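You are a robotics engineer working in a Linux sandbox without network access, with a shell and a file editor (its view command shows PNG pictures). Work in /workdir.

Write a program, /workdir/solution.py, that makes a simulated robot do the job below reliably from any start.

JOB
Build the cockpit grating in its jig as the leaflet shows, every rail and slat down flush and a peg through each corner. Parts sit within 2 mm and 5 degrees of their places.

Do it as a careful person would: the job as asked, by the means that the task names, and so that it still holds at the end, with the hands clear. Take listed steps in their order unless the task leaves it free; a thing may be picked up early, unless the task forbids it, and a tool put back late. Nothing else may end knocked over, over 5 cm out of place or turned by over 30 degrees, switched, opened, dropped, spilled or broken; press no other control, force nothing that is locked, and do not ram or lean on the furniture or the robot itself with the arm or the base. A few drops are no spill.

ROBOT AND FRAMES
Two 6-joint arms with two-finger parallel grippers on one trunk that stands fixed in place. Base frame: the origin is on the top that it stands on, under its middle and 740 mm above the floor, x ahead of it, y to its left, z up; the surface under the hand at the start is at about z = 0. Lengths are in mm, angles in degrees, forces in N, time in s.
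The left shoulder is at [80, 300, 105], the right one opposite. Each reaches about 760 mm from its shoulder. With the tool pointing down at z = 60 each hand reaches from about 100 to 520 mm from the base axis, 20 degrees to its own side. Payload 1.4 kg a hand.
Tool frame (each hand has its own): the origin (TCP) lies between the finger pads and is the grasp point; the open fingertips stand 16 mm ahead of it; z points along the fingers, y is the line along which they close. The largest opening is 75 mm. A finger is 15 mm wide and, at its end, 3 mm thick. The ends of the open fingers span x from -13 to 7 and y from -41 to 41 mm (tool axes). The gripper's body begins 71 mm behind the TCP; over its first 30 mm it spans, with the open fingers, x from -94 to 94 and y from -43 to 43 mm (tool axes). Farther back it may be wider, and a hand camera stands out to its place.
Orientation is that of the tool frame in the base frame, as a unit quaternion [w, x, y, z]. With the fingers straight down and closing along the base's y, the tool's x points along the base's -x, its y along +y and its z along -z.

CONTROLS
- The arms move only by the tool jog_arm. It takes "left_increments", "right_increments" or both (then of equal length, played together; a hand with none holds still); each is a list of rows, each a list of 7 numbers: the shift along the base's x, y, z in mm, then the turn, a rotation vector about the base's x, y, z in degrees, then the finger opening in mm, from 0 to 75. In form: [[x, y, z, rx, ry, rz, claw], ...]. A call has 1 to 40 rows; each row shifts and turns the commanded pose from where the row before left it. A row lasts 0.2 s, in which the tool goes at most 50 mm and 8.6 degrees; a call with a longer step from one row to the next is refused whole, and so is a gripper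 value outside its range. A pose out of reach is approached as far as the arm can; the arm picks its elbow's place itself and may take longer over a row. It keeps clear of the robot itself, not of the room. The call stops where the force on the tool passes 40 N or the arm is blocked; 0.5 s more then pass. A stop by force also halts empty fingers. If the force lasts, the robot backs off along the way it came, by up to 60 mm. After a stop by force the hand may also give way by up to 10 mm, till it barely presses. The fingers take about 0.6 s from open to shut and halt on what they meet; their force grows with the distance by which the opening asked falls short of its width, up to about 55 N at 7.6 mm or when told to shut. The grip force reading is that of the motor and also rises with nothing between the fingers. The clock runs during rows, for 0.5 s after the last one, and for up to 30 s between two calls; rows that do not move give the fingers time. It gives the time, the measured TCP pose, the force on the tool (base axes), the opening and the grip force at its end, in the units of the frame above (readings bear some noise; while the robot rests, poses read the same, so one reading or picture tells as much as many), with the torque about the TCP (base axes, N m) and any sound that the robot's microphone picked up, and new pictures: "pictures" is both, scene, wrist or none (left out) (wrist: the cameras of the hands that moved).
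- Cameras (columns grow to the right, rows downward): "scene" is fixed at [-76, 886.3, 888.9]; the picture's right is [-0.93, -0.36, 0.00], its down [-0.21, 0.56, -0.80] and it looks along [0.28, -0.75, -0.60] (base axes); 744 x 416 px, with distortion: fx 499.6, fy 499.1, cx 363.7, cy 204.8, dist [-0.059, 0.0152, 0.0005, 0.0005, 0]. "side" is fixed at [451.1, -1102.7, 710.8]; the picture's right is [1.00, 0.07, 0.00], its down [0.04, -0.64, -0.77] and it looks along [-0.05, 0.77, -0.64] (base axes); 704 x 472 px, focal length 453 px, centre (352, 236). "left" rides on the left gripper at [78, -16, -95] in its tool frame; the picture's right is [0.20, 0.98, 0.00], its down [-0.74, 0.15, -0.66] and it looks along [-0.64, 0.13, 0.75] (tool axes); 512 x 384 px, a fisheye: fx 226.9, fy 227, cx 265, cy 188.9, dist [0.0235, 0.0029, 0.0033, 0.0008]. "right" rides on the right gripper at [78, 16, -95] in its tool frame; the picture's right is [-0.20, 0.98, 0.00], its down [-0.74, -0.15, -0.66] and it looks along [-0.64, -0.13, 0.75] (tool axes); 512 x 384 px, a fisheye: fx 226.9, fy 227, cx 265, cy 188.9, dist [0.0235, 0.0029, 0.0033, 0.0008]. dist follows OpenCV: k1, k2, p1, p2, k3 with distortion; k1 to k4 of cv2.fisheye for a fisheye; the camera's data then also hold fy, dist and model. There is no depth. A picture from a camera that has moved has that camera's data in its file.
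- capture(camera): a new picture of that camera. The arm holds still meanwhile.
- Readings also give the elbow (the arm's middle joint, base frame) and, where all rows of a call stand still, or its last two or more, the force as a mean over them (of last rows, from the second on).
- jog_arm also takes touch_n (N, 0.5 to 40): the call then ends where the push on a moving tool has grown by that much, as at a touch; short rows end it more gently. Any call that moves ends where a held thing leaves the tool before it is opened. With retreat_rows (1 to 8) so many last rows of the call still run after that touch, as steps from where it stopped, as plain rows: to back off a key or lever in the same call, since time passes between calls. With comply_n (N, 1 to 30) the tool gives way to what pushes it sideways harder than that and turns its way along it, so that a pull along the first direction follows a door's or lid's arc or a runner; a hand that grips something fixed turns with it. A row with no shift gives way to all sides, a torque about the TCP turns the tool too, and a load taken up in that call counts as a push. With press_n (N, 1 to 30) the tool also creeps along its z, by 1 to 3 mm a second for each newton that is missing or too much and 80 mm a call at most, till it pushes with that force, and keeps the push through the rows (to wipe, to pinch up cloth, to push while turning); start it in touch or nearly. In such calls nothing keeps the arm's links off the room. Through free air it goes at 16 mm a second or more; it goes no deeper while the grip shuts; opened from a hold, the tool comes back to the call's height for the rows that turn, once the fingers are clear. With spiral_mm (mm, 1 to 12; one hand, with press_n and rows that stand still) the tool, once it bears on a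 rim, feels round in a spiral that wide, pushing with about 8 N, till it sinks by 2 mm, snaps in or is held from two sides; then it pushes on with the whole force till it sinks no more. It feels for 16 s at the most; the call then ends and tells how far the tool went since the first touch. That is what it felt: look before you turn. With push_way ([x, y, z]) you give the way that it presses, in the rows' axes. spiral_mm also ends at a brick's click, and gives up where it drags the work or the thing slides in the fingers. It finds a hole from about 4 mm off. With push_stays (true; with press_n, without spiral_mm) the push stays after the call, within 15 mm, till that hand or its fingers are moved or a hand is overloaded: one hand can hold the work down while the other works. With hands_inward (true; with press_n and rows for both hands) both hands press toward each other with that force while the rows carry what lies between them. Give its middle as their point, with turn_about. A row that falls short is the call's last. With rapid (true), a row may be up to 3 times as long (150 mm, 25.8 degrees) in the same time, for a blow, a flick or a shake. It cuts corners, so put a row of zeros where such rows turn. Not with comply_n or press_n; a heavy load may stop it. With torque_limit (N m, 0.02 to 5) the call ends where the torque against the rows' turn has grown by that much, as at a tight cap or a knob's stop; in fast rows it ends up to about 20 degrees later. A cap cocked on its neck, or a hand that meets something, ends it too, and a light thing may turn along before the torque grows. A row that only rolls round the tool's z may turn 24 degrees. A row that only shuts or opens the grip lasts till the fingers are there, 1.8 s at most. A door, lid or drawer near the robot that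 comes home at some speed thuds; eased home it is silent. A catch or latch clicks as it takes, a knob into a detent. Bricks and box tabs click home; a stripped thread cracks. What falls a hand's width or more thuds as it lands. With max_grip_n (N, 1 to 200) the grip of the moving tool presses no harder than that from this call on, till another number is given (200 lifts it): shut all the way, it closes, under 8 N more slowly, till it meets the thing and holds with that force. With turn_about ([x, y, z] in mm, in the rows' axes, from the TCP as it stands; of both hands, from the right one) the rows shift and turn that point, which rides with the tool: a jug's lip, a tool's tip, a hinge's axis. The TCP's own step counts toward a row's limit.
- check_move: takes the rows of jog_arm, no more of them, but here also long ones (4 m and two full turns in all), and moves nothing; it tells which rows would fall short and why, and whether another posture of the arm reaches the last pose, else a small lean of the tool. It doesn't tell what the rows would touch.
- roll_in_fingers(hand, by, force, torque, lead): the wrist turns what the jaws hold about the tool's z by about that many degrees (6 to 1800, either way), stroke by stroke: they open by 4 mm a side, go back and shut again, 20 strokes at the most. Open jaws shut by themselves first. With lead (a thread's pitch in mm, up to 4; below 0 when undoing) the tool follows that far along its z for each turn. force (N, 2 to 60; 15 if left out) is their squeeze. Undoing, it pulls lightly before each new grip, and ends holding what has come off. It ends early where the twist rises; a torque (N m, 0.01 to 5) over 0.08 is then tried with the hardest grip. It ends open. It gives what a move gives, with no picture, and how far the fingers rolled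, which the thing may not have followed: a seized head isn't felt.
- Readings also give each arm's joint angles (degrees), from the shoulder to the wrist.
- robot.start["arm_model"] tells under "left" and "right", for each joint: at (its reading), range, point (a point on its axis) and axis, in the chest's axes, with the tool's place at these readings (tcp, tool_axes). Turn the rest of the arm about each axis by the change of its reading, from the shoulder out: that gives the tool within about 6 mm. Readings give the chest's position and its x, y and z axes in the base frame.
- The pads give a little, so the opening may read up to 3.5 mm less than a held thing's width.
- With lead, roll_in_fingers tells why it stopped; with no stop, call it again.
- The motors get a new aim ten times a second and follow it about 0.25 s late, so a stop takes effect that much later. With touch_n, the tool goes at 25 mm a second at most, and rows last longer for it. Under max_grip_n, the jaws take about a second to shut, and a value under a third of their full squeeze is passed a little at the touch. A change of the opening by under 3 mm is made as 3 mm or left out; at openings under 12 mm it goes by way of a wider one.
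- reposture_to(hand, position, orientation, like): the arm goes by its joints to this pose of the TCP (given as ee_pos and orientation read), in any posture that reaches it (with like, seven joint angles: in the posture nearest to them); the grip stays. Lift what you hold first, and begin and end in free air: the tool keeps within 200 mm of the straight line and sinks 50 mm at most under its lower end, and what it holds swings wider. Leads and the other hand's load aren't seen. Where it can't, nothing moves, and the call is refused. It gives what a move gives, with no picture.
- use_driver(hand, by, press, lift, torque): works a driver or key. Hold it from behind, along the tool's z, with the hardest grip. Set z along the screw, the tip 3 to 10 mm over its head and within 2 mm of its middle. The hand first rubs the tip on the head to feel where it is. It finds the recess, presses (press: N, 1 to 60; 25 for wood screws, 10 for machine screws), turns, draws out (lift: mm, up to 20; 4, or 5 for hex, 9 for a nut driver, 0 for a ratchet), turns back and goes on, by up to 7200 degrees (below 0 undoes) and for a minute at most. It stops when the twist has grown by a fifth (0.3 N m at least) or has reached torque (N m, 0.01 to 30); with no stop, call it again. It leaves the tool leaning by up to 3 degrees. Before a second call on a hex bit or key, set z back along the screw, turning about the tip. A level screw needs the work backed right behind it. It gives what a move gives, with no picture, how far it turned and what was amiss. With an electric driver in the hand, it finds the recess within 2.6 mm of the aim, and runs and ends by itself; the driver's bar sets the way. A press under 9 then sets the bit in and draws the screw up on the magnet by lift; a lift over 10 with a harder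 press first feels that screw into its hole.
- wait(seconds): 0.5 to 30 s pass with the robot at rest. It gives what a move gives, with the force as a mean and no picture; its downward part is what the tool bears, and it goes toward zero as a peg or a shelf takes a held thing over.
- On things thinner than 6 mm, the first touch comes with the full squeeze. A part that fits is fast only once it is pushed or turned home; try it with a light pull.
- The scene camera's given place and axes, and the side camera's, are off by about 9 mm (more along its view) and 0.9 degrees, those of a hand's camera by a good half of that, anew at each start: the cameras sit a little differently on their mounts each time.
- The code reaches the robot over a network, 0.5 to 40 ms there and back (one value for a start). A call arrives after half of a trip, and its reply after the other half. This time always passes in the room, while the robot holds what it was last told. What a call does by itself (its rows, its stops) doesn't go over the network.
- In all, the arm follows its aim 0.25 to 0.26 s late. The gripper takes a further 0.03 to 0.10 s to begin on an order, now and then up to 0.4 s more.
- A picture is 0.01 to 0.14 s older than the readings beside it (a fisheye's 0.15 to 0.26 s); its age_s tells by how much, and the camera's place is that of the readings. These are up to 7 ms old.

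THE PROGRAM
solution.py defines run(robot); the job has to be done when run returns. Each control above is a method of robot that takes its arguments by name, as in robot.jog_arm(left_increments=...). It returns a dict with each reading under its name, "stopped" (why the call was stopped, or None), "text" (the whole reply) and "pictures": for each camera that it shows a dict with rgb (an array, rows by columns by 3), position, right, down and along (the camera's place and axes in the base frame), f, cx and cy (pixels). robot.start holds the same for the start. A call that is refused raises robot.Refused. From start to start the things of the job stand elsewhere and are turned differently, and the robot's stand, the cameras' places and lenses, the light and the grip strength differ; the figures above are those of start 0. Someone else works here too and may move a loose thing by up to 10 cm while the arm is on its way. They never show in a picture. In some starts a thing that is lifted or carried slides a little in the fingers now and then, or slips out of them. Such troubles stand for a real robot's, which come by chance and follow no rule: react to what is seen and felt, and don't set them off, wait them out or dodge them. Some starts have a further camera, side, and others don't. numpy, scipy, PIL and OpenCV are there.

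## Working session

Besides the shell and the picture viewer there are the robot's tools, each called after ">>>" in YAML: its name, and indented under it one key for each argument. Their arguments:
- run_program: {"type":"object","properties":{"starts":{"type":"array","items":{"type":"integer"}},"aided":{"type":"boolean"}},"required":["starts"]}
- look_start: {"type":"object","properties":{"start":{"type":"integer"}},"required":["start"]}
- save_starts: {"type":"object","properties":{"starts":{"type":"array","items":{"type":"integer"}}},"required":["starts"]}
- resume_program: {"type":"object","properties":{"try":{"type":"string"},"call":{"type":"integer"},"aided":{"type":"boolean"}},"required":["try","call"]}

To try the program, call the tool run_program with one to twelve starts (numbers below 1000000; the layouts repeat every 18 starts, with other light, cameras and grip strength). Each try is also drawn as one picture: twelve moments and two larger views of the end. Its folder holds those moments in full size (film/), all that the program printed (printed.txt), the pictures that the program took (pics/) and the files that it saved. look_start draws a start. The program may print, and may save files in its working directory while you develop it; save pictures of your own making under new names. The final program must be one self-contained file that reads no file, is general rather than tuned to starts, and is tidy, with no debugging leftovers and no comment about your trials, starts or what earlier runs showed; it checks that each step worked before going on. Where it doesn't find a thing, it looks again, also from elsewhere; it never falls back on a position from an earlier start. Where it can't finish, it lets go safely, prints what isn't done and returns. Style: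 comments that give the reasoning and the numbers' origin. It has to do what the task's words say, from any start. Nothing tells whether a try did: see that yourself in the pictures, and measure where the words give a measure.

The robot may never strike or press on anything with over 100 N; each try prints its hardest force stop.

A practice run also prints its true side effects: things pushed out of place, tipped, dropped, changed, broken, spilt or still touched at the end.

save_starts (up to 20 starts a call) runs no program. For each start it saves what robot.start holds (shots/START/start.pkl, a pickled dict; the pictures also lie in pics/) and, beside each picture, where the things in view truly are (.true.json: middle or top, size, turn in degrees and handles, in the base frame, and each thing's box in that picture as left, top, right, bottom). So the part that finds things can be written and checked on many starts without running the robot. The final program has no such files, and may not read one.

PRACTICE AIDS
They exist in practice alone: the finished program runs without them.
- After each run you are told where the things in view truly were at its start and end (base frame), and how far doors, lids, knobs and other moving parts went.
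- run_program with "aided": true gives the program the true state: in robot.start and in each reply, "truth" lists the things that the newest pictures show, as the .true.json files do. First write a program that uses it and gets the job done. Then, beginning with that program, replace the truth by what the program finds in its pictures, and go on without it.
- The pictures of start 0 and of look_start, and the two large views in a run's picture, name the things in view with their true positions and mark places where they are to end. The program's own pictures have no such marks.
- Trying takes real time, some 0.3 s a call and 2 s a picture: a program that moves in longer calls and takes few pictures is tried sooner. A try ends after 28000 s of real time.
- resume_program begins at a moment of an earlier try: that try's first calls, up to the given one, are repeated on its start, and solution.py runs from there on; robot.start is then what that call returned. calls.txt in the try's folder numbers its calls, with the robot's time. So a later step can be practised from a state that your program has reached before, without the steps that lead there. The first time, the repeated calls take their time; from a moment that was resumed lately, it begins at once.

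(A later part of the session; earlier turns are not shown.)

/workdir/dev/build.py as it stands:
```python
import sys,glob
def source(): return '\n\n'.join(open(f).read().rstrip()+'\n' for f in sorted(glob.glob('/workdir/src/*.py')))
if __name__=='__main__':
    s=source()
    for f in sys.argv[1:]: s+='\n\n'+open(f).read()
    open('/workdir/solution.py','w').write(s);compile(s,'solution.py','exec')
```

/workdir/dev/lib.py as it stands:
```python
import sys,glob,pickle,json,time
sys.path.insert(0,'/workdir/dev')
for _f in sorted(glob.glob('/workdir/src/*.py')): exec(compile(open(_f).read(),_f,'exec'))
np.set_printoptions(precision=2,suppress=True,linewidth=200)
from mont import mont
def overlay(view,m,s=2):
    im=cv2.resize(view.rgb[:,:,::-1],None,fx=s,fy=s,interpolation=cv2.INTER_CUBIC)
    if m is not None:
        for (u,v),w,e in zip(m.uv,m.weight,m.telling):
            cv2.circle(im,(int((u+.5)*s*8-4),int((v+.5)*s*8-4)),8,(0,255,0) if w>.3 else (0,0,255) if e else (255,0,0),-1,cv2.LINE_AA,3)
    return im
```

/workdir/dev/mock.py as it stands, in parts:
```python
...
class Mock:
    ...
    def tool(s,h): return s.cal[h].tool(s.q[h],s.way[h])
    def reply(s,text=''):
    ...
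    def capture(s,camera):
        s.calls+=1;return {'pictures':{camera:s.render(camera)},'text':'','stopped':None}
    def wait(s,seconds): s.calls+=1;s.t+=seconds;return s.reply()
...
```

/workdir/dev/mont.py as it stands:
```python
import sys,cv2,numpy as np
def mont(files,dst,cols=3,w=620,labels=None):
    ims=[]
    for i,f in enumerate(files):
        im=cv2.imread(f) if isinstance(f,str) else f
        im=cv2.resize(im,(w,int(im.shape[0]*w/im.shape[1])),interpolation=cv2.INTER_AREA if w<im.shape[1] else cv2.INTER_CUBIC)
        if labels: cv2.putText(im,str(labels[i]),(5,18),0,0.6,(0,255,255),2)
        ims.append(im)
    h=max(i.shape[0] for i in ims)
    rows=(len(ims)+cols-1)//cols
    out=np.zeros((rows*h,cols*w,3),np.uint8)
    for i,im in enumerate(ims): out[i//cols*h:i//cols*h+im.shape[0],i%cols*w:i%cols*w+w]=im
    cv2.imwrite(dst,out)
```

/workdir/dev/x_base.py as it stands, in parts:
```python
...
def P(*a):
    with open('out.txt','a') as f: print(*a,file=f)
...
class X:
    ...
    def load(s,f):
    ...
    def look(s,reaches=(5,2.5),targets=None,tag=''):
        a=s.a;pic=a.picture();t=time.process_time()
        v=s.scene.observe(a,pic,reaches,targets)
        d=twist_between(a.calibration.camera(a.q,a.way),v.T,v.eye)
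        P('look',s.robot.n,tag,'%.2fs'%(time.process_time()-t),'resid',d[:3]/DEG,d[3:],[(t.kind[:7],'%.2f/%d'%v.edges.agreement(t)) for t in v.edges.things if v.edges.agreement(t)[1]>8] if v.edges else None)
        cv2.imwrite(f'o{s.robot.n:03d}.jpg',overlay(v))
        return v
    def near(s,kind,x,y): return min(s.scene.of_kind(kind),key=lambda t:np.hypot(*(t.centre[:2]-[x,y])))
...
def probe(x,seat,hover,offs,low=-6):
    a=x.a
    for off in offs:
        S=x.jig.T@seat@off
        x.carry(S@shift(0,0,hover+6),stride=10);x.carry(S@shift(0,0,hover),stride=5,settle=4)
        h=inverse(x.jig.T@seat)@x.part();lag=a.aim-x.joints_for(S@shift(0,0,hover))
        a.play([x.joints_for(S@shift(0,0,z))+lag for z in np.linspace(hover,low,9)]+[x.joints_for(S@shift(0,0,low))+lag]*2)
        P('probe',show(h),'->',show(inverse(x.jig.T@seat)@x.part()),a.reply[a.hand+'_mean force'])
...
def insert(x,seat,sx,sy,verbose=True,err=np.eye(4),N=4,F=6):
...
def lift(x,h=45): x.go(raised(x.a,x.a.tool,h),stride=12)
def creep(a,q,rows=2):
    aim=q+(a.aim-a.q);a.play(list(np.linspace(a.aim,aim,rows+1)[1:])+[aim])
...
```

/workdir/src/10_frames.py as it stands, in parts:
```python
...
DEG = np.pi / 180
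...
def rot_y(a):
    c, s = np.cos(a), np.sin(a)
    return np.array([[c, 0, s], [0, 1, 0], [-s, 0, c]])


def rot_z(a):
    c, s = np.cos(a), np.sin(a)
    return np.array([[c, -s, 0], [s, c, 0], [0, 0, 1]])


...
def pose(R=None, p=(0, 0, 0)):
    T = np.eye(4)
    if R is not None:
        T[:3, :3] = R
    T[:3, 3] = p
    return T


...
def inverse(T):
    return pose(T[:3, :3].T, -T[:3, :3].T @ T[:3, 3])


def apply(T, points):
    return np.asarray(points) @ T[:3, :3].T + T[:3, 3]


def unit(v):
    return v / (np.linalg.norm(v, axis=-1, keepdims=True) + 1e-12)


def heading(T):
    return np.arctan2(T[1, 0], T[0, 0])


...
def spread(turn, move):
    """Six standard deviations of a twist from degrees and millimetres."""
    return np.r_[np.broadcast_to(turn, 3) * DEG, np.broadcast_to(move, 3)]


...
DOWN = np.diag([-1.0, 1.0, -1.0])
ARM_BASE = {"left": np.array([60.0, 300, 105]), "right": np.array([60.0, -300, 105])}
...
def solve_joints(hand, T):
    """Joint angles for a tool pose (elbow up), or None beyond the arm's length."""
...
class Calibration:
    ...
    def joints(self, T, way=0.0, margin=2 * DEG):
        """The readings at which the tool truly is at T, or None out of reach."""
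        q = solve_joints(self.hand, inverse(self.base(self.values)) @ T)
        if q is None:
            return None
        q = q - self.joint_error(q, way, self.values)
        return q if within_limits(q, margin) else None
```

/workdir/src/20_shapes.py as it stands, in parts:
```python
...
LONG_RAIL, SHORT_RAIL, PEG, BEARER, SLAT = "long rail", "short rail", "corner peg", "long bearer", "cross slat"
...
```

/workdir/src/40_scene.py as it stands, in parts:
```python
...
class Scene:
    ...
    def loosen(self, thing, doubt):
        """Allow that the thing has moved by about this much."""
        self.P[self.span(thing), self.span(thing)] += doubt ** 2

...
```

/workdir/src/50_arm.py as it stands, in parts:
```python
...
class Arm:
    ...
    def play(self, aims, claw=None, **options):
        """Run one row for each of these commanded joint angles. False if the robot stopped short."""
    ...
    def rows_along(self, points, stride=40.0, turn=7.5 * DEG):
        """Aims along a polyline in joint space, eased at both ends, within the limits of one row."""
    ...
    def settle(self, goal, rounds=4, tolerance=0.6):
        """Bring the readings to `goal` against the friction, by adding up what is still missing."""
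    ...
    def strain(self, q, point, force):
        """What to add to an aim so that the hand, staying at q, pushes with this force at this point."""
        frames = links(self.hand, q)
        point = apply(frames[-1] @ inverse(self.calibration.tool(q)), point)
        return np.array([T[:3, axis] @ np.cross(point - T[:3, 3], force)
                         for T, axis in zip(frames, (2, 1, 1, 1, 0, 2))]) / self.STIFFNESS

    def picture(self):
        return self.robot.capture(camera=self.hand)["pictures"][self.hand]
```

>>> run_program:
  starts: [0]

```text
start 0: the program ran to its end; ended at 4 s after 51 calls; force stops 0; side effects: none; picture: runs/017_start0/film.png
truly, at the start (base frame, mm): long rail middle [365.0, -28.0, 10.0], turned -177.0 degrees; long rail middle [399.0, 43.0, 10.0], turned -4.0 degrees; short rail middle [165.0, -489.0, 10.0], turned -41.0 degrees; short rail middle [312.0, -486.0, 10.0], turned -94.0 degrees; corner peg middle [218.0, -277.0, 17.0], turned -162.0 degrees; corner peg middle [394.0, -623.0, 17.0], turned 140.0 degrees; corner peg middle [243.0, -615.0, 17.0], turned 78.0 degrees; corner peg middle [552.0, -656.0, 17.0], turned -15.0 degrees; long bearer middle [495.0, 136.0, 10.0], turned 7.0 degrees; long bearer middle [483.0, 202.0, 10.0], turned 3.0 degrees; long bearer middle [319.0, 312.0, 10.0], turned -177.0 degrees; cross slat middle [753.0, -488.0, 10.0], turned 78.0 degrees; cross slat middle [440.0, -700.0, 10.0], turned 20.0 degrees; cross slat middle [450.0, -422.0, 10.0], turned -81.0 degrees; cross slat middle [529.0, -407.0, 10.0], turned 91.0 degrees; cross slat middle [386.0, -466.0, 10.0], turned 81.0 degrees
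truly, at the end (base frame, mm): long rail middle [365.0, -28.0, 10.0], turned -177.0 degrees; long rail middle [399.0, 43.0, 10.0], turned -4.0 degrees; short rail middle [165.0, -489.0, 10.0], turned -41.0 degrees; short rail middle [312.0, -486.0, 10.0], turned -94.0 degrees; corner peg middle [218.0, -277.0, 17.0], turned -162.0 degrees; corner peg middle [394.0, -623.0, 17.0], turned 140.0 degrees; corner peg middle [243.0, -615.0, 17.0], turned 78.0 degrees; corner peg middle [552.0, -656.0, 17.0], turned -15.0 degrees; long bearer middle [495.0, 136.0, 10.0], turned 7.0 degrees; long bearer middle [483.0, 202.0, 10.0], turned 3.0 degrees; long bearer middle [319.0, 312.0, 10.0], turned -177.0 degrees; cross slat middle [753.0, -488.0, 10.0], turned 78.0 degrees; cross slat middle [440.0, -700.0, 10.0], turned 20.0 degrees; cross slat middle [450.0, -422.0, 10.0], turned -81.0 degrees; cross slat middle [529.0, -407.0, 10.0], turned 91.0 degrees; cross slat middle [386.0, -466.0, 10.0], turned 81.0 degrees
```

```bash
cd /workdir && head -c 1500 runs/017_start0/out.txt; python -c "
import pickle,re
o=pickle.load(open('runs/017_start0/probe.pkl','rb'))
print(o[3][-1]['text'][:900]);print(o[5][-1]['text'][:900])
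"
```

```text
{'stopped': None, 'text': "right hand would fall short: row 19, 20, 21, 22, 23, 24, 25, 26, 27, 28, 29, 30, 31, 32, 33, 34, 35, 36, 37, 38 (row 19: the arm would meet the robot's body; short by 7.0 mm and 0.0 degrees; no clear posture reaches the last pose from here)", 'right hand would fall short': "row 19, 20, 21, 22, 23, 24, 25, 26, 27, 28, 29, 30, 31, 32, 33, 34, 35, 36, 37, 38 (row 19: the arm would meet the robot's body; short by 7.0 mm and 0.0 degrees; no clear posture reaches the last pose from here)", 'pictures': {}}
{'stopped': None, 'text': "right hand would fall short: row 29, 30, 31, 32, 33, 34, 35, 36, 37, 38 (row 29: the arm would meet the robot's body; short by 4.0 mm and 0.0 degrees; no clear posture reaches the last pose from here)", 'right hand would fall short': "row 29, 30, 31, 32, 33, 34, 35, 36, 37, 38 (row 29: the arm would meet the robot's body; short by 4.0 mm and 0.0 degrees; no clear posture reaches the last pose from here)", 'pictures': {}}
right hand would fall short: row 19, 20, 21, 22, 23, 24, 25, 26, 27, 28, 29, 30, 31, 32, 33, 34, 35, 36, 37, 38 (row 19: the arm would meet the robot's body; short by 6.0 mm and 0.0 degrees; no clear posture reaches the last pose from here)
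right hand would fall short: row 27, 28, 29, 30, 31, 32, 33, 34, 35, 36, 37, 38 (row 27: the arm would meet the robot's body; short by 5.0 mm and 0.0 degrees; no clear posture reaches the last pose from here)
```

```bash
cd /workdir && cat > dev/t12.py <<'E'
exec(open('/workdir/dev/lib.py').read())
import re
o=pickle.load(open('runs/017_start0/probe.pkl','rb'))
for z,yaw,pitch,roll,rs,Ts,r in o:
    m=re.search(r'\(row (\d+): ([^;]*); short by ([\d.]+) mm and ([\d.]+)',r['text'])
    if not m: print(z,yaw,pitch,roll,'ok');continue
    k=int(m[1])-1;T=Ts[max(k-1,0)];q=solve_joints('right',T)
    c=apply(T,[94,16,-95])-[60,-300,0];b=apply(T,[[x,y,zz] for x in (0,-90) for y in (-45,45) for zz in (-60,-100)])-[60,-300,0]
    print(z,yaw,pitch,roll,'r',rs[k],m[2][-14:],m[3],m[4],'q',(q/DEG).round().astype(int)[1:],'cam r %.0f z %.0f'%(np.hypot(*c[:2]),c[2]),'body %.0f'%np.hypot(b[:,0],b[:,1]).min())
E
python dev/t12.py
```

```text
25 0 0 0 r 155 e robot's body 7.0 0.0 q [-10  47 -37   0   0] cam r 68 z 120 body 166
25 0 -25 0 r 105 e robot's body 4.0 0.0 q [  5  43 -23   0   0] cam r 67 z 151 body 143
25 0 25 0 r 200 e robot's body 3.0 0.0 q [-26  58 -57   0   0] cam r 81 z 71 body 169
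25 0 0 20 r 155 e robot's body 6.0 0.0 q [ -6  46 -35  19  17] cam r 68 z 120 body 160
25 0 0 -20 r 135 e robot's body 4.0 0.0 q [-10  50 -33 -19 -18] cam r 66 z 109 body 140
25 45 0 0 r 115 e robot's body 5.0 0.0 q [-23  56 -33   0  33] cam r 69 z 120 body 94
25 45 -25 0 r 105 e robot's body 7.0 0.0 q [  1  47 -25  -9  21] cam r 70 z 151 body 108
25 45 25 0 r 115 e robot's body 8.0 0.0 q [-46  65 -33  21  55] cam r 80 z 71 body 58
25 45 0 20 r 90 e robot's body 3.0 0.0 q [-13  53 -24  13  50] cam r 89 z 120 body 81
25 45 0 -20 r 165 e robot's body 5.0 0.0 q [-19  56 -45 -19  22] cam r 77 z 109 body 128
25 -45 0 0 r 125 e robot's body 5.0 0.0 q [-21  54 -34   0 -34] cam r 108 z 120 body 103
25 -45 -25 0 r 115 e robot's body 7.0 0.0 q [  3  45 -25  10 -22] cam r 108 z 151 body 117
25 -45 25 0 r 135 e robot's body 3.0 0.0 q [-39  63 -39 -20 -53] cam r 118 z 71 body 78
25 -45 0 20 r 145 e robot's body 4.0 0.0 q [-23  59 -42  19 -19] cam r 89 z 120 body 110
25 -45 0 -20 r 110 e robot's body 7.0 0.0 q [ -9  49 -25 -13 -50] cam r 129 z 109 body 101
25 90 0 0 r 120 e robot's body 7.0 0.0 q [-29  59 -30   0  71] cam r 144 z 120 body 80
25 90 -25 0 r 115 e robot's body 4.0 0.0 q [-10  57 -29 -18  45] cam r 113 z 151 body 79
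25 90 25 0 r 130 e robot's body 6.0 0.0 q [-26  57 -25  24 104] cam r 173 z 71 body 94
25 90 0 20 r 100 e robot's body 5.0 0.0 q [-12  52 -21   5  76] cam r 154 z 120 body 83
25 90 0 -20 r 135 e robot's body 4.0 0.0 q [-49  69 -38  -9  64] cam r 132 z 109 body 64
25 -90 0 0 r 140 e robot's body 4.0 0.0 q [-24  56 -32   0 -73] cam r 186 z 120 body 100
25 -90 -25 0 r 145 e robot's body 4.0 0.0 q [ -5  53 -32  20 -51] cam r 172 z 151 body 108
25 -90 25 0 r 125 e robot's body 5.0 0.0 q [ -27   57  -24  -24 -104] cam r 192 z 71 body 89
25 -90 0 20 r 160 e robot's body 8.0 0.0 q [-41  67 -44   7 -69] cam r 175 z 120 body 89
25 -90 0 -20 r 120 e robot's body 5.0 0.0 q [ -7  48 -22  -5 -77] cam r 196 z 109 body 103
90 0 0 0 r 105 e robot's body 7.0 0.0 q [-27  43 -16   0   0] cam r 23 z 185 body 119
90 0 -25 0 r 300  the shoulder) 40.0 15.0 q [ 40 -22   7   0   0] cam r 255 z 216 body 328
90 0 25 0 r 180 e robot's body 5.0 0.0 q [-34  47 -38   0   0] cam r 62 z 136 body 150
90 0 0 20 r 110 e robot's body 5.0 0.0 q [-20  42 -14  19  21] cam r 27 z 185 body 115
90 0 0 -20 ok
90 45 0 0 r 95 e robot's body 4.0 0.0 q [-31  45 -14   0  32] cam r 59 z 185 body 75
90 45 -25 0 r 300  the shoulder) 8.0 6.0 q [ 33 -11  -1 -13  31] cam r 258 z 216 body 290
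90 45 25 0 r 105 e robot's body 4.0 0.0 q [-47  50 -17  21  56] cam r 78 z 136 body 48
90 45 0 20 r 90 e robot's body 4.0 0.0 q [-18  41  -7  13  50] cam r 89 z 185 body 81
90 45 0 -20 r 130 e robot's body 7.0 0.0 q [-31  47 -22 -19  16] cam r 48 z 174 body 97
90 -45 0 0 r 90 e robot's body 7.0 0.0 q [-33  46 -13   0 -31] cam r 87 z 185 body 71
90 -45 -25 0 r 300  the shoulder) 8.0 6.0 q [ 33 -11  -1  13 -31] cam r 283 z 216 body 290
90 -45 25 0 r 95 e robot's body 8.0 0.0 q [-50  51 -14 -22 -58] cam r 102 z 136 body 38
90 -45 0 20 r 100 e robot's body 4.0 0.0 q [-36  50 -16  20  -9] cam r 60 z 185 body 74
90 -45 0 -20 r 85 e robot's body 5.0 0.0 q [-20  42  -7 -13 -50] cam r 115 z 174 body 76
90 90 0 0 r 110 e robot's body 5.0 0.0 q [-34  46 -12   0  69] cam r 137 z 185 body 70
90 90 -25 0 r 110 e robot's body 6.0 0.0 q [-18  46 -10 -18  43] cam r 109 z 216 body 74
90 90 25 0 r 110 e robot's body 7.0 0.0 q [-33  45  -5  24 106] cam r 160 z 136 body 74
90 90 0 20 r 300  the shoulder) 14.0 15.0 q [26 -6  0  2 83] cam r 331 z 185 body 278
90 90 0 -20 r 135 e robot's body 5.0 0.0 q [-49  54 -23  -9  64] cam r 132 z 174 body 64
90 -90 0 0 r 110 e robot's body 6.0 0.0 q [-34  46 -12   0 -69] cam r 161 z 185 body 70
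90 -90 -25 0 r 105 e robot's body 8.0 0.0 q [-19  47 -10  17 -42] cam r 134 z 216 body 70
90 -90 25 0 r 110 e robot's body 7.0 0.0 q [ -33   45   -5  -24 -106] cam r 181 z 136 body 74
90 -90 0 20 r 135 e robot's body 7.0 0.0 q [-49  54 -23   9 -64] cam r 154 z 185 body 64
90 -90 0 -20 r 300  the shoulder) 14.0 15.0 q [ 26  -6   0  -2 -83] cam r 360 z 174 body 278
```

```bash
cd /workdir && cat > dev/x8.py <<'E'
def run(robot):
    x=X(robot);x.load('015_start0/state_300.pkl');a=x.a;az=-72*DEG;u=rot_z(az)[:,0];out=[]
    lift(x,60);a.play([a.aim],0)
    a.play(a.rows_along([np.array([-72,25,-15,-50,0,0])*DEG],45,8*DEG))
    for tilt,spin,r in [(0,0,420),(45,0,520),(55,0,520),(65,0,540),(60,30,540),(60,-30,540),(60,60,540),(60,-60,540),(55,-90,540),(65,-90,540),(75,-90,560),(65,-112,560),(55,90,540),(65,90,540),(75,90,560),(65,112,560),(-35,0,220),(-42,0,220)]:
        R=rot_z(az)@rot_y(-tilt*DEG)@rot_z(spin*DEG)@DOWN
        def q(z): return a.calibration.joints(pose(R,np.array([60,-300,z])+u*r-R@[4,0,18.3]),a.way)
        top=70 if tilt>0 else 35
        if q(top) is None or q(-22) is None: P(tilt,spin,'no ik');continue
        a.play(a.rows_along([q(top)],40));lag=a.aim-a.q;tr=[]
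        for z in np.arange(top-15,-23,-8):
            a.play([q(z)+lag]*2);h=apply(a.tool,[4,0,18.3])[2];tr.append((z,round(h,1)))
            if h-z>12: break
        P(tilt,spin,'tip z',tr[-3:],'down',-a.tool[2,:3],'tcp z %.1f'%a.tool[2,3],a.reply['stopped'] or '')
        out.append(a.tool)
        a.play(a.rows_along([q(top)],40))
        if (tilt,spin)==(65,112): a.play(a.rows_along([np.array([-72,5,15,-30,0,0])*DEG],45,8*DEG))
    pickle.dump(out,open('touch.pkl','wb'))
E
python dev/build.py dev/x_base.py dev/x8.py; python dev/mock.py 0 aided | tail -5; cat dev/mockrun/out.txt | cut -c1-120
```

```text
mock done: calls 120 pics 2 sim s 144 real 1
0 0 tip z [(np.int64(-4), np.float64(0.5)), (np.int64(-12), np.float64(-1.7)), (np.int64(-20), np.float64(-1.9))] down [
45 0 tip z [(np.int64(47), np.float64(51.8)), (np.int64(39), np.float64(48.2)), (np.int64(31), np.float64(45.4))] down [
55 0 tip z [(np.int64(55), np.float64(58.4)), (np.int64(47), np.float64(57.2)), (np.int64(39), np.float64(54.9))] down [
65 0 tip z [(np.int64(-1), np.float64(2.0)), (np.int64(-9), np.float64(-4.2)), (np.int64(-17), np.float64(-4.2))] down [
60 30 tip z [(np.int64(55), np.float64(68.2))] down [0.76 0.44 0.49] tcp z 80.2 
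60 -30 tip z [(np.int64(55), np.float64(68.7))] down [ 0.76 -0.44  0.48] tcp z 80.6 
60 60 tip z [(np.int64(55), np.float64(65.5)), (np.int64(47), np.float64(59.2))] down [0.44 0.76 0.48] tcp z 69.8 
60 -60 tip z [(np.int64(55), np.float64(68.6))] down [ 0.44 -0.76  0.49] tcp z 79.2 
55 -90 tip z [(np.int64(55), np.float64(66.4)), (np.int64(47), np.float64(58.5)), (np.int64(39), np.float64(51.1))] down
65 -90 tip z [(np.int64(-1), np.float64(3.0)), (np.int64(-9), np.float64(-0.7)), (np.int64(-17), np.float64(-0.7))] down
75 -90 tip z [(np.int64(-1), np.float64(-0.5)), (np.int64(-9), np.float64(0.4)), (np.int64(-17), np.float64(0.2))] down 
65 -112 tip z [(np.int64(55), np.float64(66.1)), (np.int64(47), np.float64(61.1))] down [-0.34 -0.85  0.41] tcp z 67.2 
55 90 tip z [(np.int64(55), np.float64(64.3)), (np.int64(47), np.float64(68.5))] down [0.   0.84 0.55] tcp z 78.5 
65 90 tip z [(np.int64(-1), np.float64(4.2)), (np.int64(-9), np.float64(-0.7)), (np.int64(-17), np.float64(-0.7))] down 
75 90 tip z [(np.int64(-1), np.float64(-0.4)), (np.int64(-9), np.float64(0.5)), (np.int64(-17), np.float64(0.2))] down [
65 112 tip z [(np.int64(55), np.float64(64.7)), (np.int64(47), np.float64(63.4))] down [-0.34  0.85  0.4 ] tcp z 69.4 
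-35 0 tip z [(np.int64(4), np.float64(8.7)), (np.int64(-4), np.float64(0.4)), (np.int64(-12), np.float64(0.7))] down [-0
-42 0 no ik
```

```bash
cd /workdir && python - <<'E'
s=open('dev/x8.py').read()
a=s.index("        a.play(a.rows_along([q(top)],40));lag");b=s.index("        out.append")
s=s[:a]+"""        a.play(a.rows_along([q(top)],40));low=max(-24,(tilt-50)*2-24) if abs(spin)<=30 and tilt>0 else -24
        a.play(a.rows_along([q(low)],8)+[q(low)]*2)
        P(tilt,spin,'tip z %.1f'%apply(a.tool,[4,0,18.3])[2],low,'down',-a.tool[2,:3],'tcp z %.1f'%a.tool[2,3],a.reply.get('right_mean force'),a.reply['stopped'] or '')
"""+s[b:]
s=s.replace("low=max(-24,(tilt-50)*2-24) if abs(spin)<=30 and tilt>0 else -24","low=-24").replace("(-42,0,220)","(-42,0,150)").replace("(-35,0,220)","(-35,0,200)")
open('dev/x8.py','w').write(s)
E
python dev/build.py dev/x_base.py dev/x8.py; python dev/mock.py 0 aided | tail -5
```

```text
mock done: calls 58 pics 2 sim s 141 real 1
```

>>> resume_program:
  try: "015_start0"
  call: 300
  aided: true

```text
start 0: the program ran to its end; ended at 493 s after 58 calls; force stops 1, the hardest at 44 N; side effects: none; picture: runs/018_start0/film.png
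truly, at the start (base frame, mm): long rail middle [365.0, -28.0, 10.0], turned -177.0 degrees; long rail middle [399.0, 43.0, 10.0], turned -4.0 degrees; short rail middle [165.0, -489.0, 10.0], turned -41.0 degrees; short rail middle [312.0, -486.0, 10.0], turned -94.0 degrees; corner peg middle [218.0, -277.0, 17.0], turned -162.0 degrees; corner peg middle [394.0, -623.0, 17.0], turned 140.0 degrees; corner peg middle [243.0, -615.0, 17.0], turned 78.0 degrees; corner peg middle [552.0, -656.0, 17.0], turned -15.0 degrees; long bearer middle [495.0, 136.0, 10.0], turned 7.0 degrees; long bearer middle [483.0, 202.0, 10.0], turned 3.0 degrees; long bearer middle [319.0, 312.0, 10.0], turned -177.0 degrees; cross slat middle [753.0, -488.0, 10.0], turned 78.0 degrees; cross slat middle [440.0, -700.0, 10.0], turned 20.0 degrees; cross slat middle [450.0, -422.0, 10.0], turned -81.0 degrees; cross slat middle [529.0, -407.0, 10.0], turned 91.0 degrees; cross slat middle [386.0, -466.0, 10.0], turned 81.0 degrees
truly, at the end (base frame, mm): long rail middle [396.0, -99.0, 22.0], turned -180.0 degrees; long rail middle [395.0, -281.0, 22.0], turned 0.0 degrees; short rail middle [527.0, -190.0, 22.0], turned 90.0 degrees; short rail middle [263.0, -189.0, 22.0], turned -90.0 degrees; corner peg middle [192.0, -246.0, 6.0], turned -15.0 degrees; corner peg middle [527.0, -99.0, 29.0], turned -147.0 degrees; corner peg middle [263.0, -99.0, 29.0], turned -177.0 degrees; corner peg middle [552.0, -656.0, 17.0], turned -15.0 degrees; long bearer middle [495.0, 136.0, 10.0], turned 7.0 degrees; long bearer middle [483.0, 202.0, 10.0], turned 3.0 degrees; long bearer middle [319.0, 312.0, 10.0], turned -177.0 degrees; cross slat middle [753.0, -488.0, 10.0], turned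 78.0 degrees; cross slat middle [440.0, -700.0, 10.0], turned 20.0 degrees; cross slat middle [450.0, -422.0, 10.0], turned -81.0 degrees; cross slat middle [529.0, -407.0, 10.0], turned 91.0 degrees; cross slat middle [386.0, -466.0, 10.0], turned 81.0 degrees
```

```bash
cd /workdir && cat runs/018_start0/out.txt | cut -c1-200; ls runs/018_start0/film
```

```text
0 0 tip z -3.2 -24 down [0.03 0.01 1.  ] tcp z 15.2 [1.52, -4.33, 11.14] 
45 0 tip z -1.3 -24 down [ 0.72 -0.    0.69] tcp z 14.2 [-2.41, 6.33, 11.83] 
55 0 tip z 10.3 -24 down [ 0.83 -0.    0.55] tcp z 23.7 [-2.18, 4.59, 22.1] 
65 0 tip z 38.5 -24 down [ 0.91 -0.02  0.4 ] tcp z 49.6 None stopped in row 14 (right hand): the force on the tool passed its limit at 44 N (the readings are from after the stop); the commanded pose i
60 30 tip z 20.7 -24 down [0.74 0.5  0.46] tcp z 32.1 [-0.54, 12.83, 26.39] 
60 -30 tip z 8.3 -24 down [ 0.76 -0.47  0.45] tcp z 19.6 [-4.98, 4.52, 14.15] 
60 60 tip z 4.1 -24 down [0.4  0.8  0.44] tcp z 13.8 [1.23, 4.5, 10.83] 
60 -60 tip z -0.3 -24 down [ 0.46 -0.77  0.44] tcp z 9.6 [-1.58, 3.95, 6.1] 
55 -90 tip z -1.3 -24 down [ 0.01 -0.85  0.53] tcp z 8.3 [-0.89, 3.4, 5.33] 
65 -90 tip z 7.4 -24 down [ 0.01 -0.94  0.34] tcp z 13.8 [-0.85, 2.95, 7.73] 
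75 -90 tip z 28.8 -24 down [ 0.   -0.99  0.11] tcp z 30.9 [-2.66, 6.18, 9.9] 
65 -112 tip z 36.8 -24 down [-0.31 -0.91  0.26] tcp z 40.3 [-0.78, 7.34, 11.71] 
55 90 tip z -1.1 -24 down [-0.    0.86  0.52] tcp z 8.4 [-1.08, 3.8, 5.59] 
65 90 tip z 5.0 -24 down [0.02 0.94 0.34] tcp z 11.3 [-0.87, 0.99, 5.49] 
75 90 tip z 27.0 -24 down [0.03 0.99 0.1 ] tcp z 28.9 [-2.4, 4.63, 8.87] 
65 112 tip z 44.8 -24 down [-0.33  0.91  0.23] tcp z 47.7 [-3.56, 7.3, 13.54] 
-35 0 tip z 3.3 -24 down [-0.56  0.01  0.83] tcp z 16.2 [2.62, -6.9, 17.38] 
-42 0 tip z 10.6 -24 down [-0.67 -0.    0.74] tcp z 21.5 [0.54, -1.73, 22.02] 
00_207s.png
01_218s.png
02_244s.png
03_257s.png
04_292s.png
05_308s.png
06_343s.png
07_363s.png
08_407s.png
09_430s.png
10_481s.png
11_493s.png
```

View /workdir/runs/018_start0/film.png

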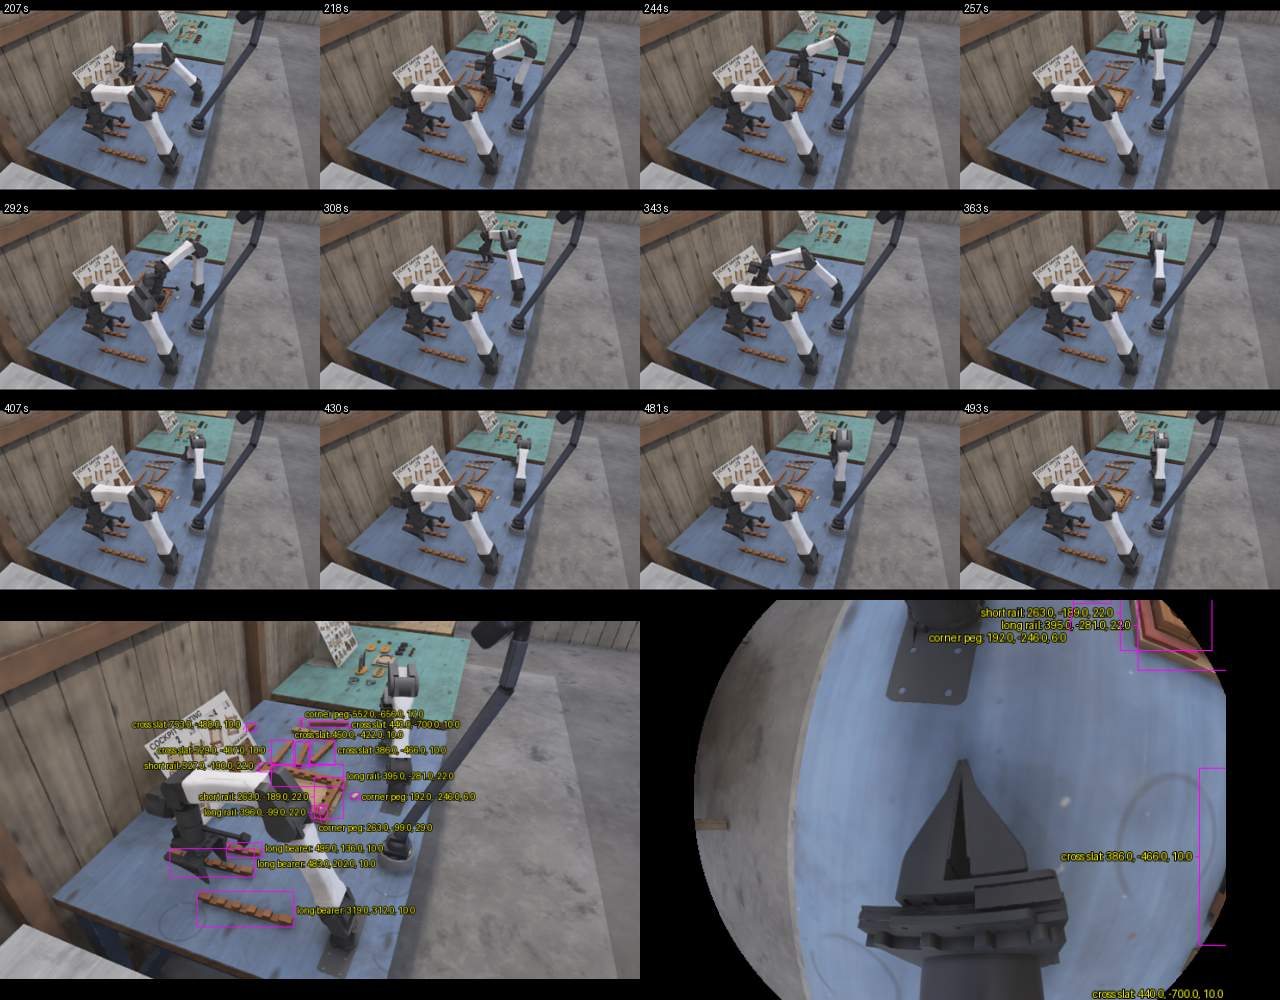

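```bash
cd /workdir
cat > dev/x9.py <<'E'
def drag(x,t,off,tilt,spin,N,dist,along=0):
    a=x.a
    def path():
        c=apply(t.T,[along,0,20]);u=unit((c-ARM_BASE['right'])*[1,1,0]);n=t.T[:3,1]*np.sign(t.T[:3,1]@u)
        R=rot_z(np.arctan2(u[1],u[0]))@rot_y(-tilt*DEG)@rot_z(spin*DEG)@DOWN
        return c+n*off,n,R
    def q(p): return a.calibration.joints(pose(R,p-R@[4,0,18.3]),a.way)
    p,n,R=path();a.play(a.rows_along([q(p+[0,0,60]-n*40)],40));x.look((20,12,7,4,2))
    p,n,R=path();a.play(a.rows_along([q(p+[0,0,25])],15));a.settle(q(p+[0,0,25]),2);x.look((8,4,2))
    p,n,R=path()
    for z in (15,7,2): creep(a,q(p+[0,0,z]))
    lag=a.aim-a.q
    def aim(p,F): return q(p)+a.strain(q(p),p,F)
    a.play(list(np.linspace(a.aim,aim(p,[0,0,-N]),5)[1:])+[aim(p,[0,0,-N])])
    P('pressed',apply(inverse(t.T)@a.tool,[4,0,18.3]),a.reply['right_mean force']);x.look()
    T0=t.T
    a.play([aim(p-n*d,[0,0,-N]) for d in np.linspace(0,dist,int(dist/4))]+[aim(p-n*dist,[0,0,-N])]*2)
    tip=apply(a.tool,[4,0,18.3]);P('dragged',tip-p,a.reply.get('right_mean force'))
    a.picture()
    a.play(a.rows_along([q(tip+[0,0,50])],12))
    c=min([k for k in a.robot.capture(camera='right')['truth'] if k['name']==t.kind],key=lambda k:np.linalg.norm(k['centre']-t.centre));P('  was',t.centre,heading(t.T)/DEG,'truth',c['centre'],c['yaw'],c['tilt'],c['foot_top_z'])
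    t.T=pose(rot_z(c['yaw']*DEG),(*c['centre'][:2],0));x.scene.loosen(t,spread([.1,.1,2],[2,2,.1]))
def run(robot):
    x=X(robot);x.load('015_start0/state_300.pkl');a=x.a
    lift(x,60);a.play([a.aim],0)
    a.play(a.rows_along([np.array([-40,25,-15,-50,0,0])*DEG],45,8*DEG))
    t=x.near(SLAT,753,-488);s=-np.sign(t.T[1,0])
    drag(x,t,4,62,60,4,60,40*s)
    drag(x,t,14,58,60,3,50,0)
    a.play(a.rows_along([np.array([-40,25,-15,-50,0,0])*DEG],45,8*DEG))
    t=x.near(SLAT,440,-700)
    drag(x,t,0,62,-90,4,40)
    drag(x,t,14,45,0,2,40)
E
python dev/build.py dev/x_base.py dev/x9.py; sed -i "s/s.calls+=1;return {'pictures':{camera:s.render(camera)},'text':'','stopped':None}/s.calls+=1;return {'pictures':{camera:s.render(camera)},'text':'','stopped':None,**({'truth':s.reply()['truth']} if s.aided else {})}/" dev/mock.py; python dev/mock.py 0 aided | tail -5; grep -v look dev/mockrun/out.txt
```

```text
MOCK hit 13 right cross slat [ 753. -488.   10.]
MOCK hit 28 right cross slat [ 753. -488.   10.]
MOCK hit 30 right cross slat [ 753. -488.   10.]
MOCK hit 61 right cross slat [ 440. -700.   10.]
mock done: calls 64 pics 22 sim s 75 real 2
pressed [-38.03  15.82  -2.14] [0, 0, 0]
dragged [-76.67  21.41 -22.12] [0, 0, 0]
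  was [ 752.75 -487.87    9.96] 77.90451894362955 truth [np.float64(753.0), np.float64(-488.0), np.float64(10.0)] 78 0 [np.float64(-0.04928883618480642), 0]
pressed [ 0.82 -2.26 -2.34] [0, 0, 0]
dragged [-63.26  13.82 -22.5 ] [0, 0, 0]
  was [ 752.12 -487.76   10.01] 77.6915657620322 truth [np.float64(753.0), np.float64(-488.0), np.float64(10.0)] 78 0 [np.float64(-0.04928883618480642), 0]
pressed [-5.56 16.34  0.01] [0, 0, 0]
dragged [-27.26  47.8  -20.81] [0, 0, 0]
  was [ 440.19 -700.31    9.97] 19.72024119977008 truth [np.float64(440.0), np.float64(-700.0), np.float64(10.0)] 20 0 [np.float64(-0.05018428531652679), 0]
pressed [-1.91 -9.32 16.94] [0, 0, 0]
dragged [-23.64  43.45 -18.82] [0, 0, 0]
  was [ 440.14 -699.77   10.03] 19.558941679053444 truth [np.float64(440.0), np.float64(-700.0), np.float64(10.0)] 20 0 [np.float64(-0.05018428531652679), 0]
```

>>> resume_program:
  try: "015_start0"
  call: 300
  aided: true

```text
start 0: the program crashed; ended at 369 s after 13 calls; force stops 0; side effects: grating slat is still touched; picture: runs/019_start0/film.png
truly, at the start (base frame, mm): long rail middle [365.0, -28.0, 10.0], turned -177.0 degrees; long rail middle [399.0, 43.0, 10.0], turned -4.0 degrees; short rail middle [165.0, -489.0, 10.0], turned -41.0 degrees; short rail middle [312.0, -486.0, 10.0], turned -94.0 degrees; corner peg middle [218.0, -277.0, 17.0], turned -162.0 degrees; corner peg middle [394.0, -623.0, 17.0], turned 140.0 degrees; corner peg middle [243.0, -615.0, 17.0], turned 78.0 degrees; corner peg middle [552.0, -656.0, 17.0], turned -15.0 degrees; long bearer middle [495.0, 136.0, 10.0], turned 7.0 degrees; long bearer middle [483.0, 202.0, 10.0], turned 3.0 degrees; long bearer middle [319.0, 312.0, 10.0], turned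 -177.0 degrees; cross slat middle [753.0, -488.0, 10.0], turned 78.0 degrees; cross slat middle [440.0, -700.0, 10.0], turned 20.0 degrees; cross slat middle [450.0, -422.0, 10.0], turned -81.0 degrees; cross slat middle [529.0, -407.0, 10.0], turned 91.0 degrees; cross slat middle [386.0, -466.0, 10.0], turned 81.0 degrees
truly, at the end (base frame, mm): long rail middle [396.0, -99.0, 22.0], turned -180.0 degrees; long rail middle [395.0, -281.0, 22.0], turned 0.0 degrees; short rail middle [527.0, -190.0, 22.0], turned 90.0 degrees; short rail middle [263.0, -189.0, 22.0], turned -90.0 degrees; corner peg middle [192.0, -246.0, 6.0], turned -15.0 degrees; corner peg middle [527.0, -99.0, 29.0], turned -147.0 degrees; corner peg middle [263.0, -99.0, 29.0], turned -177.0 degrees; corner peg middle [552.0, -656.0, 17.0], turned -15.0 degrees; long bearer middle [495.0, 136.0, 10.0], turned 7.0 degrees; long bearer middle [483.0, 202.0, 10.0], turned 3.0 degrees; long bearer middle [319.0, 312.0, 10.0], turned -177.0 degrees; cross slat middle [753.0, -488.0, 10.0], turned 78.0 degrees; cross slat middle [440.0, -700.0, 10.0], turned 20.0 degrees; cross slat middle [450.0, -422.0, 10.0], turned -81.0 degrees; cross slat middle [529.0, -407.0, 10.0], turned 91.0 degrees; cross slat middle [386.0, -466.0, 10.0], turned 81.0 degrees
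Traceback (most recent call last):
  File "solution.py", line 1138, in run
    drag(x,t,4,62,60,4,60,40*s)
    ~~~~^^^^^^^^^^^^^^^^^^^^^^^
  File "solution.py", line 1125, in drag
    P('pressed',apply(inverse(t.T)@a.tool,[4,0,18.3]),a.reply['right_mean force']);x.look()
                                                      ~~~~~~~^^^^^^^^^^^^^^^^^^^^
KeyError: 'right_mean force'
```

```bash
cd /workdir && cat runs/019_start0/out.txt | cut -c1-170; python -c "
import sys,glob;sys.path.insert(0,'dev')
from mont import mont
f=sorted(glob.glob('runs/019_start0/pics/*right.png'));f=f[-20:];mont([f[i] for i in (2,3,4,7,8,9,12,13,14,17,18,19)],'dev/a.png',6,320)"
```

```text
look 305  0.06s resid [-0.    0.14  0.02] [-0.3  -0.01 -0.18] [('cross s', '0.64/156')]
look 309  0.04s resid [ 0.05  0.02 -0.01] [-0.41 -0.14 -0.08] [('cross s', '0.48/164')]Traceback (most recent call last):
  File "<string>", line 4, in <module>
    f=sorted(glob.glob('runs/019_start0/pics/*right.png'));f=f[-20:];mont([f[i] for i in (2,3,4,7,8,9,12,13,14,17,18,19)],'dev/a.png',6,320)
                                                                           ~^^^
IndexError: list index out of range
```

View /workdir/dev/a.png

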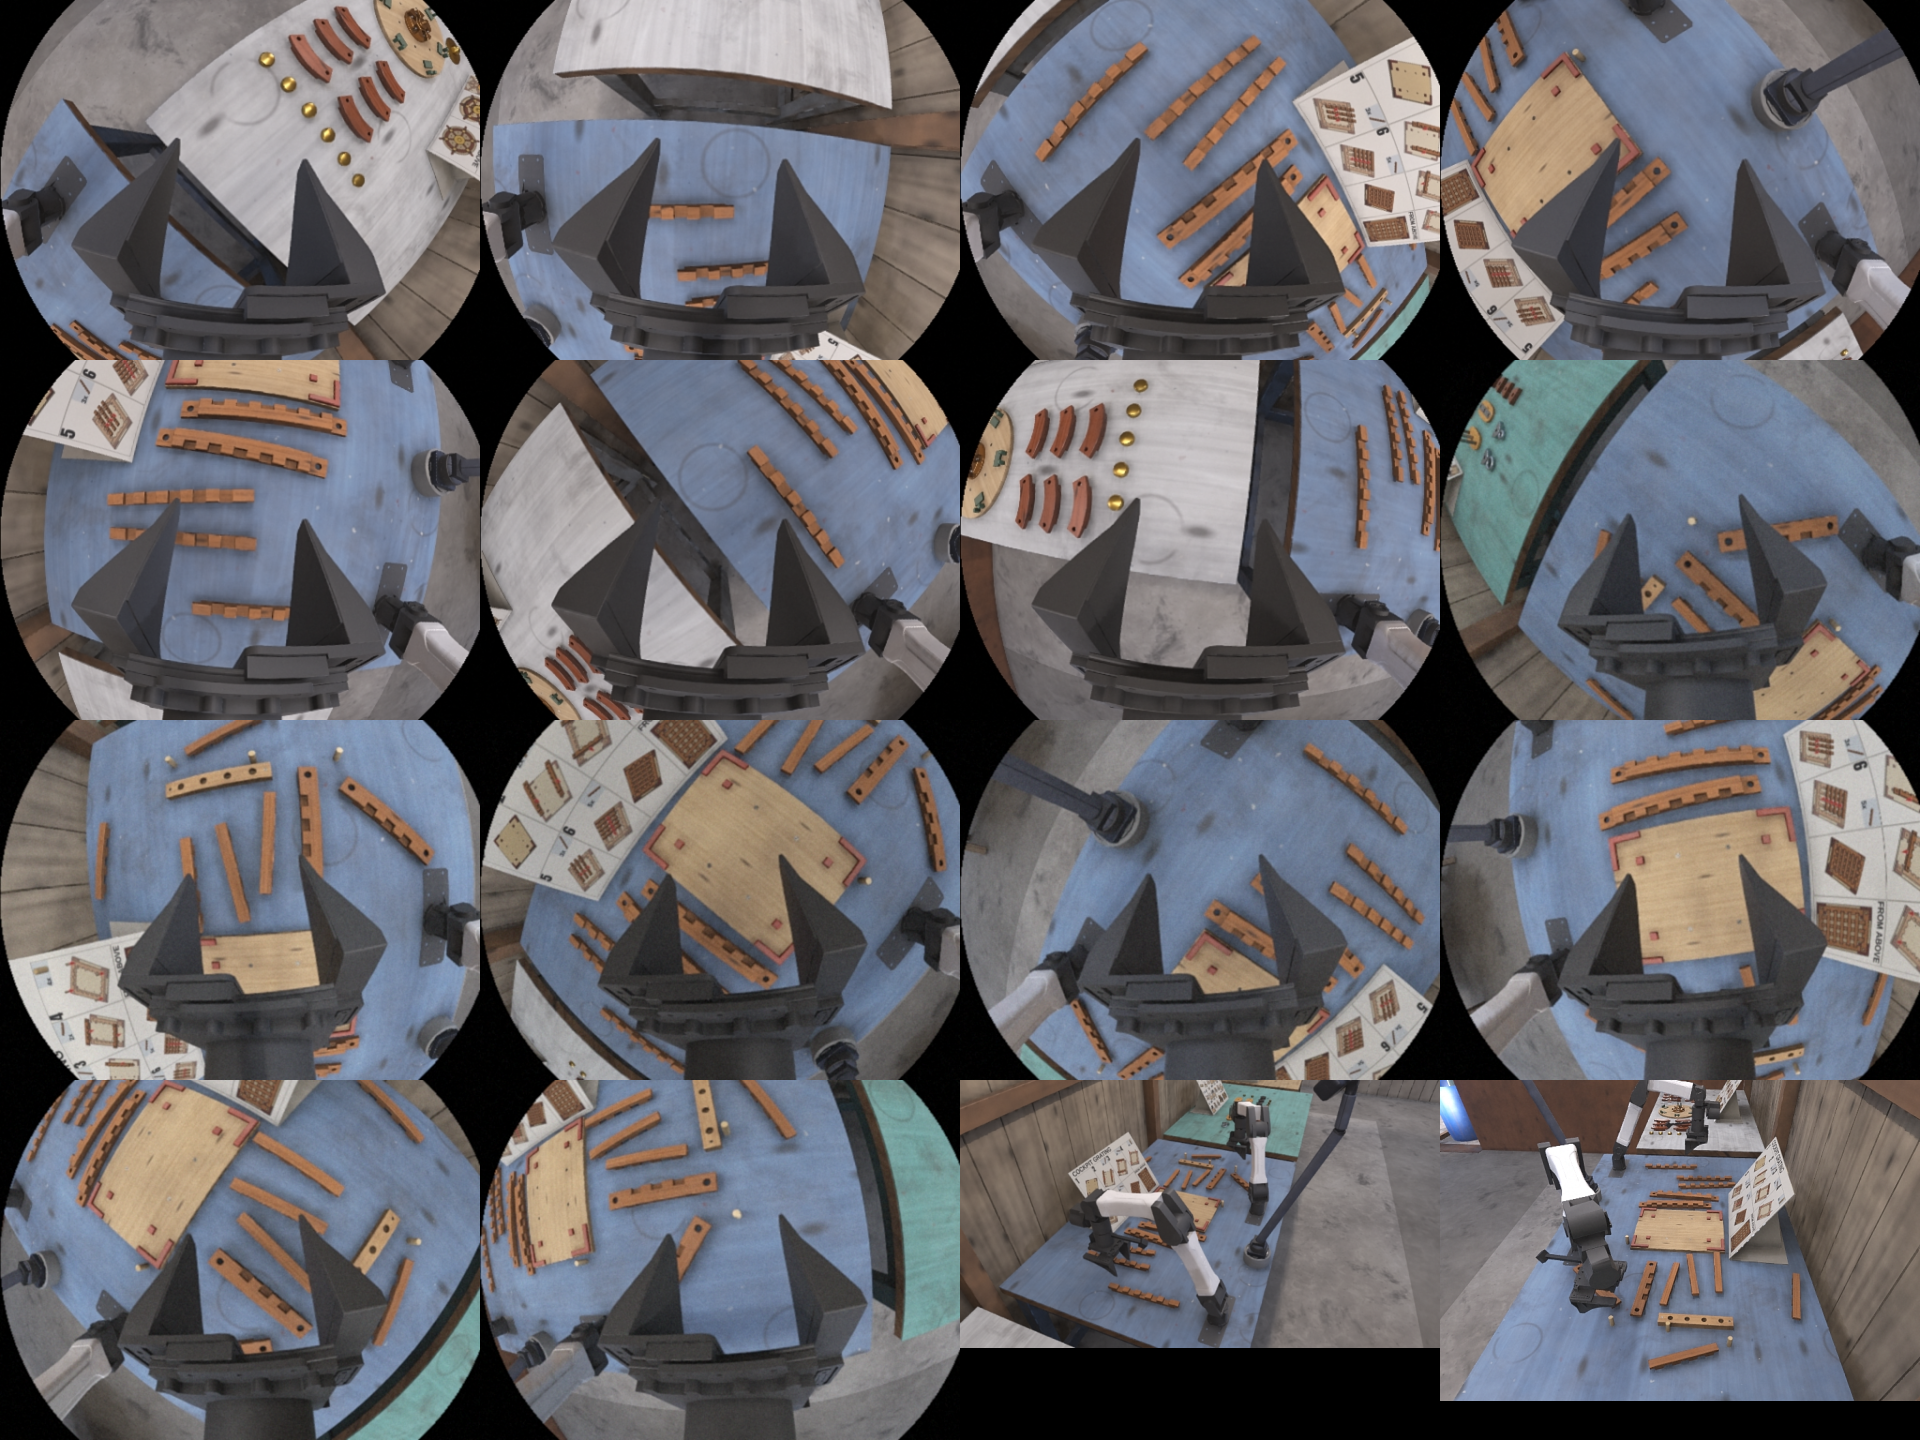

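```bash
cd /workdir && sed -i "s/a.reply\['right_mean force'\]/a.reply['right_contact_force']/; s/def aim(p,F): return q(p)+a.strain(q(p),p,F)/def aim(p,F): return q(p)+lag+a.strain(q(p),p,F)/" dev/x9.py && python dev/build.py dev/x_base.py dev/x9.py; python dev/mock.py 0 aided | tail -1
```

```text
mock done: calls 64 pics 22 sim s 76 real 2
```

>>> resume_program:
  try: "015_start0"
  call: 300
  aided: true

```text
start 0: the program ran to its end; ended at 430 s after 64 calls; force stops 0; side effects: none; picture: runs/020_start0/film.png
truly, at the start (base frame, mm): long rail middle [365.0, -28.0, 10.0], turned -177.0 degrees; long rail middle [399.0, 43.0, 10.0], turned -4.0 degrees; short rail middle [165.0, -489.0, 10.0], turned -41.0 degrees; short rail middle [312.0, -486.0, 10.0], turned -94.0 degrees; corner peg middle [218.0, -277.0, 17.0], turned -162.0 degrees; corner peg middle [394.0, -623.0, 17.0], turned 140.0 degrees; corner peg middle [243.0, -615.0, 17.0], turned 78.0 degrees; corner peg middle [552.0, -656.0, 17.0], turned -15.0 degrees; long bearer middle [495.0, 136.0, 10.0], turned 7.0 degrees; long bearer middle [483.0, 202.0, 10.0], turned 3.0 degrees; long bearer middle [319.0, 312.0, 10.0], turned -177.0 degrees; cross slat middle [753.0, -488.0, 10.0], turned 78.0 degrees; cross slat middle [440.0, -700.0, 10.0], turned 20.0 degrees; cross slat middle [450.0, -422.0, 10.0], turned -81.0 degrees; cross slat middle [529.0, -407.0, 10.0], turned 91.0 degrees; cross slat middle [386.0, -466.0, 10.0], turned 81.0 degrees
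truly, at the end (base frame, mm): long rail middle [396.0, -99.0, 22.0], turned -180.0 degrees; long rail middle [395.0, -281.0, 22.0], turned 0.0 degrees; short rail middle [527.0, -190.0, 22.0], turned 90.0 degrees; short rail middle [263.0, -189.0, 22.0], turned -90.0 degrees; corner peg middle [192.0, -246.0, 6.0], turned -15.0 degrees; corner peg middle [527.0, -99.0, 29.0], turned -147.0 degrees; corner peg middle [263.0, -99.0, 29.0], turned -177.0 degrees; corner peg middle [552.0, -656.0, 17.0], turned -15.0 degrees; long bearer middle [495.0, 136.0, 10.0], turned 7.0 degrees; long bearer middle [483.0, 202.0, 10.0], turned 3.0 degrees; long bearer middle [319.0, 312.0, 10.0], turned -177.0 degrees; cross slat middle [755.0, -489.0, 10.0], turned 78.0 degrees; cross slat middle [415.0, -654.0, 10.0], turned 15.0 degrees; cross slat middle [450.0, -422.0, 10.0], turned -81.0 degrees; cross slat middle [529.0, -407.0, 10.0], turned 91.0 degrees; cross slat middle [386.0, -466.0, 10.0], turned 81.0 degrees
```

```bash
cd /workdir && cat runs/020_start0/out.txt | grep -v look| cut -c1-170; python -c "
import sys,glob;sys.path.insert(0,'dev')
from mont import mont
f=sorted(glob.glob('runs/020_start0/pics/*right.png'));f=f[-20:];mont([f[i] for i in (2,3,4,7,8,9,12,13,14,17,18,19)],'dev/a.png',6,320)"
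```

```text
pressed [-39.59  -3.76  17.98] [1.3, -0.1, 5.5]
dragged [-58.59  17.46 -19.63] [6.93, -1.85, 1.58]
  was [ 753.27 -488.08    9.92] 77.83559568562123 truth [754.0, -488.0, 10.0] 78.0 0 [0.0, 20.0]
pressed [  1.83 -13.31  20.5 ] [-2.1, 0.7, 2.7]
dragged [-55.98  14.26 -18.37] [6.75, -0.85, 0.42]
  was [ 756.65 -488.25   10.05] 78.40973884009223 truth [755.0, -489.0, 10.0] 78.0 0 [0.0, 20.0]
pressed [-0.84  3.24 17.27] [0.1, 0.8, 2.8]
dragged [-23.19  35.31 -19.56] [2.3, -5.66, 0.54]
  was [ 440.2  -700.5     9.95] 19.72401234290133 truth [435.0, -688.0, 10.0] 22.0 90 [0.0, 20.0]
pressed [ -1.87 -10.15  12.03] [0.4, 0.5, 1.9]
dragged [-17.95  30.05  -7.55] [2.22, -3.3, 1.99]
  was [ 434.88 -689.42    9.96] 22.857709699101278 truth [415.0, -654.0, 10.0] 15.0 90 [0.0, 20.0]
```

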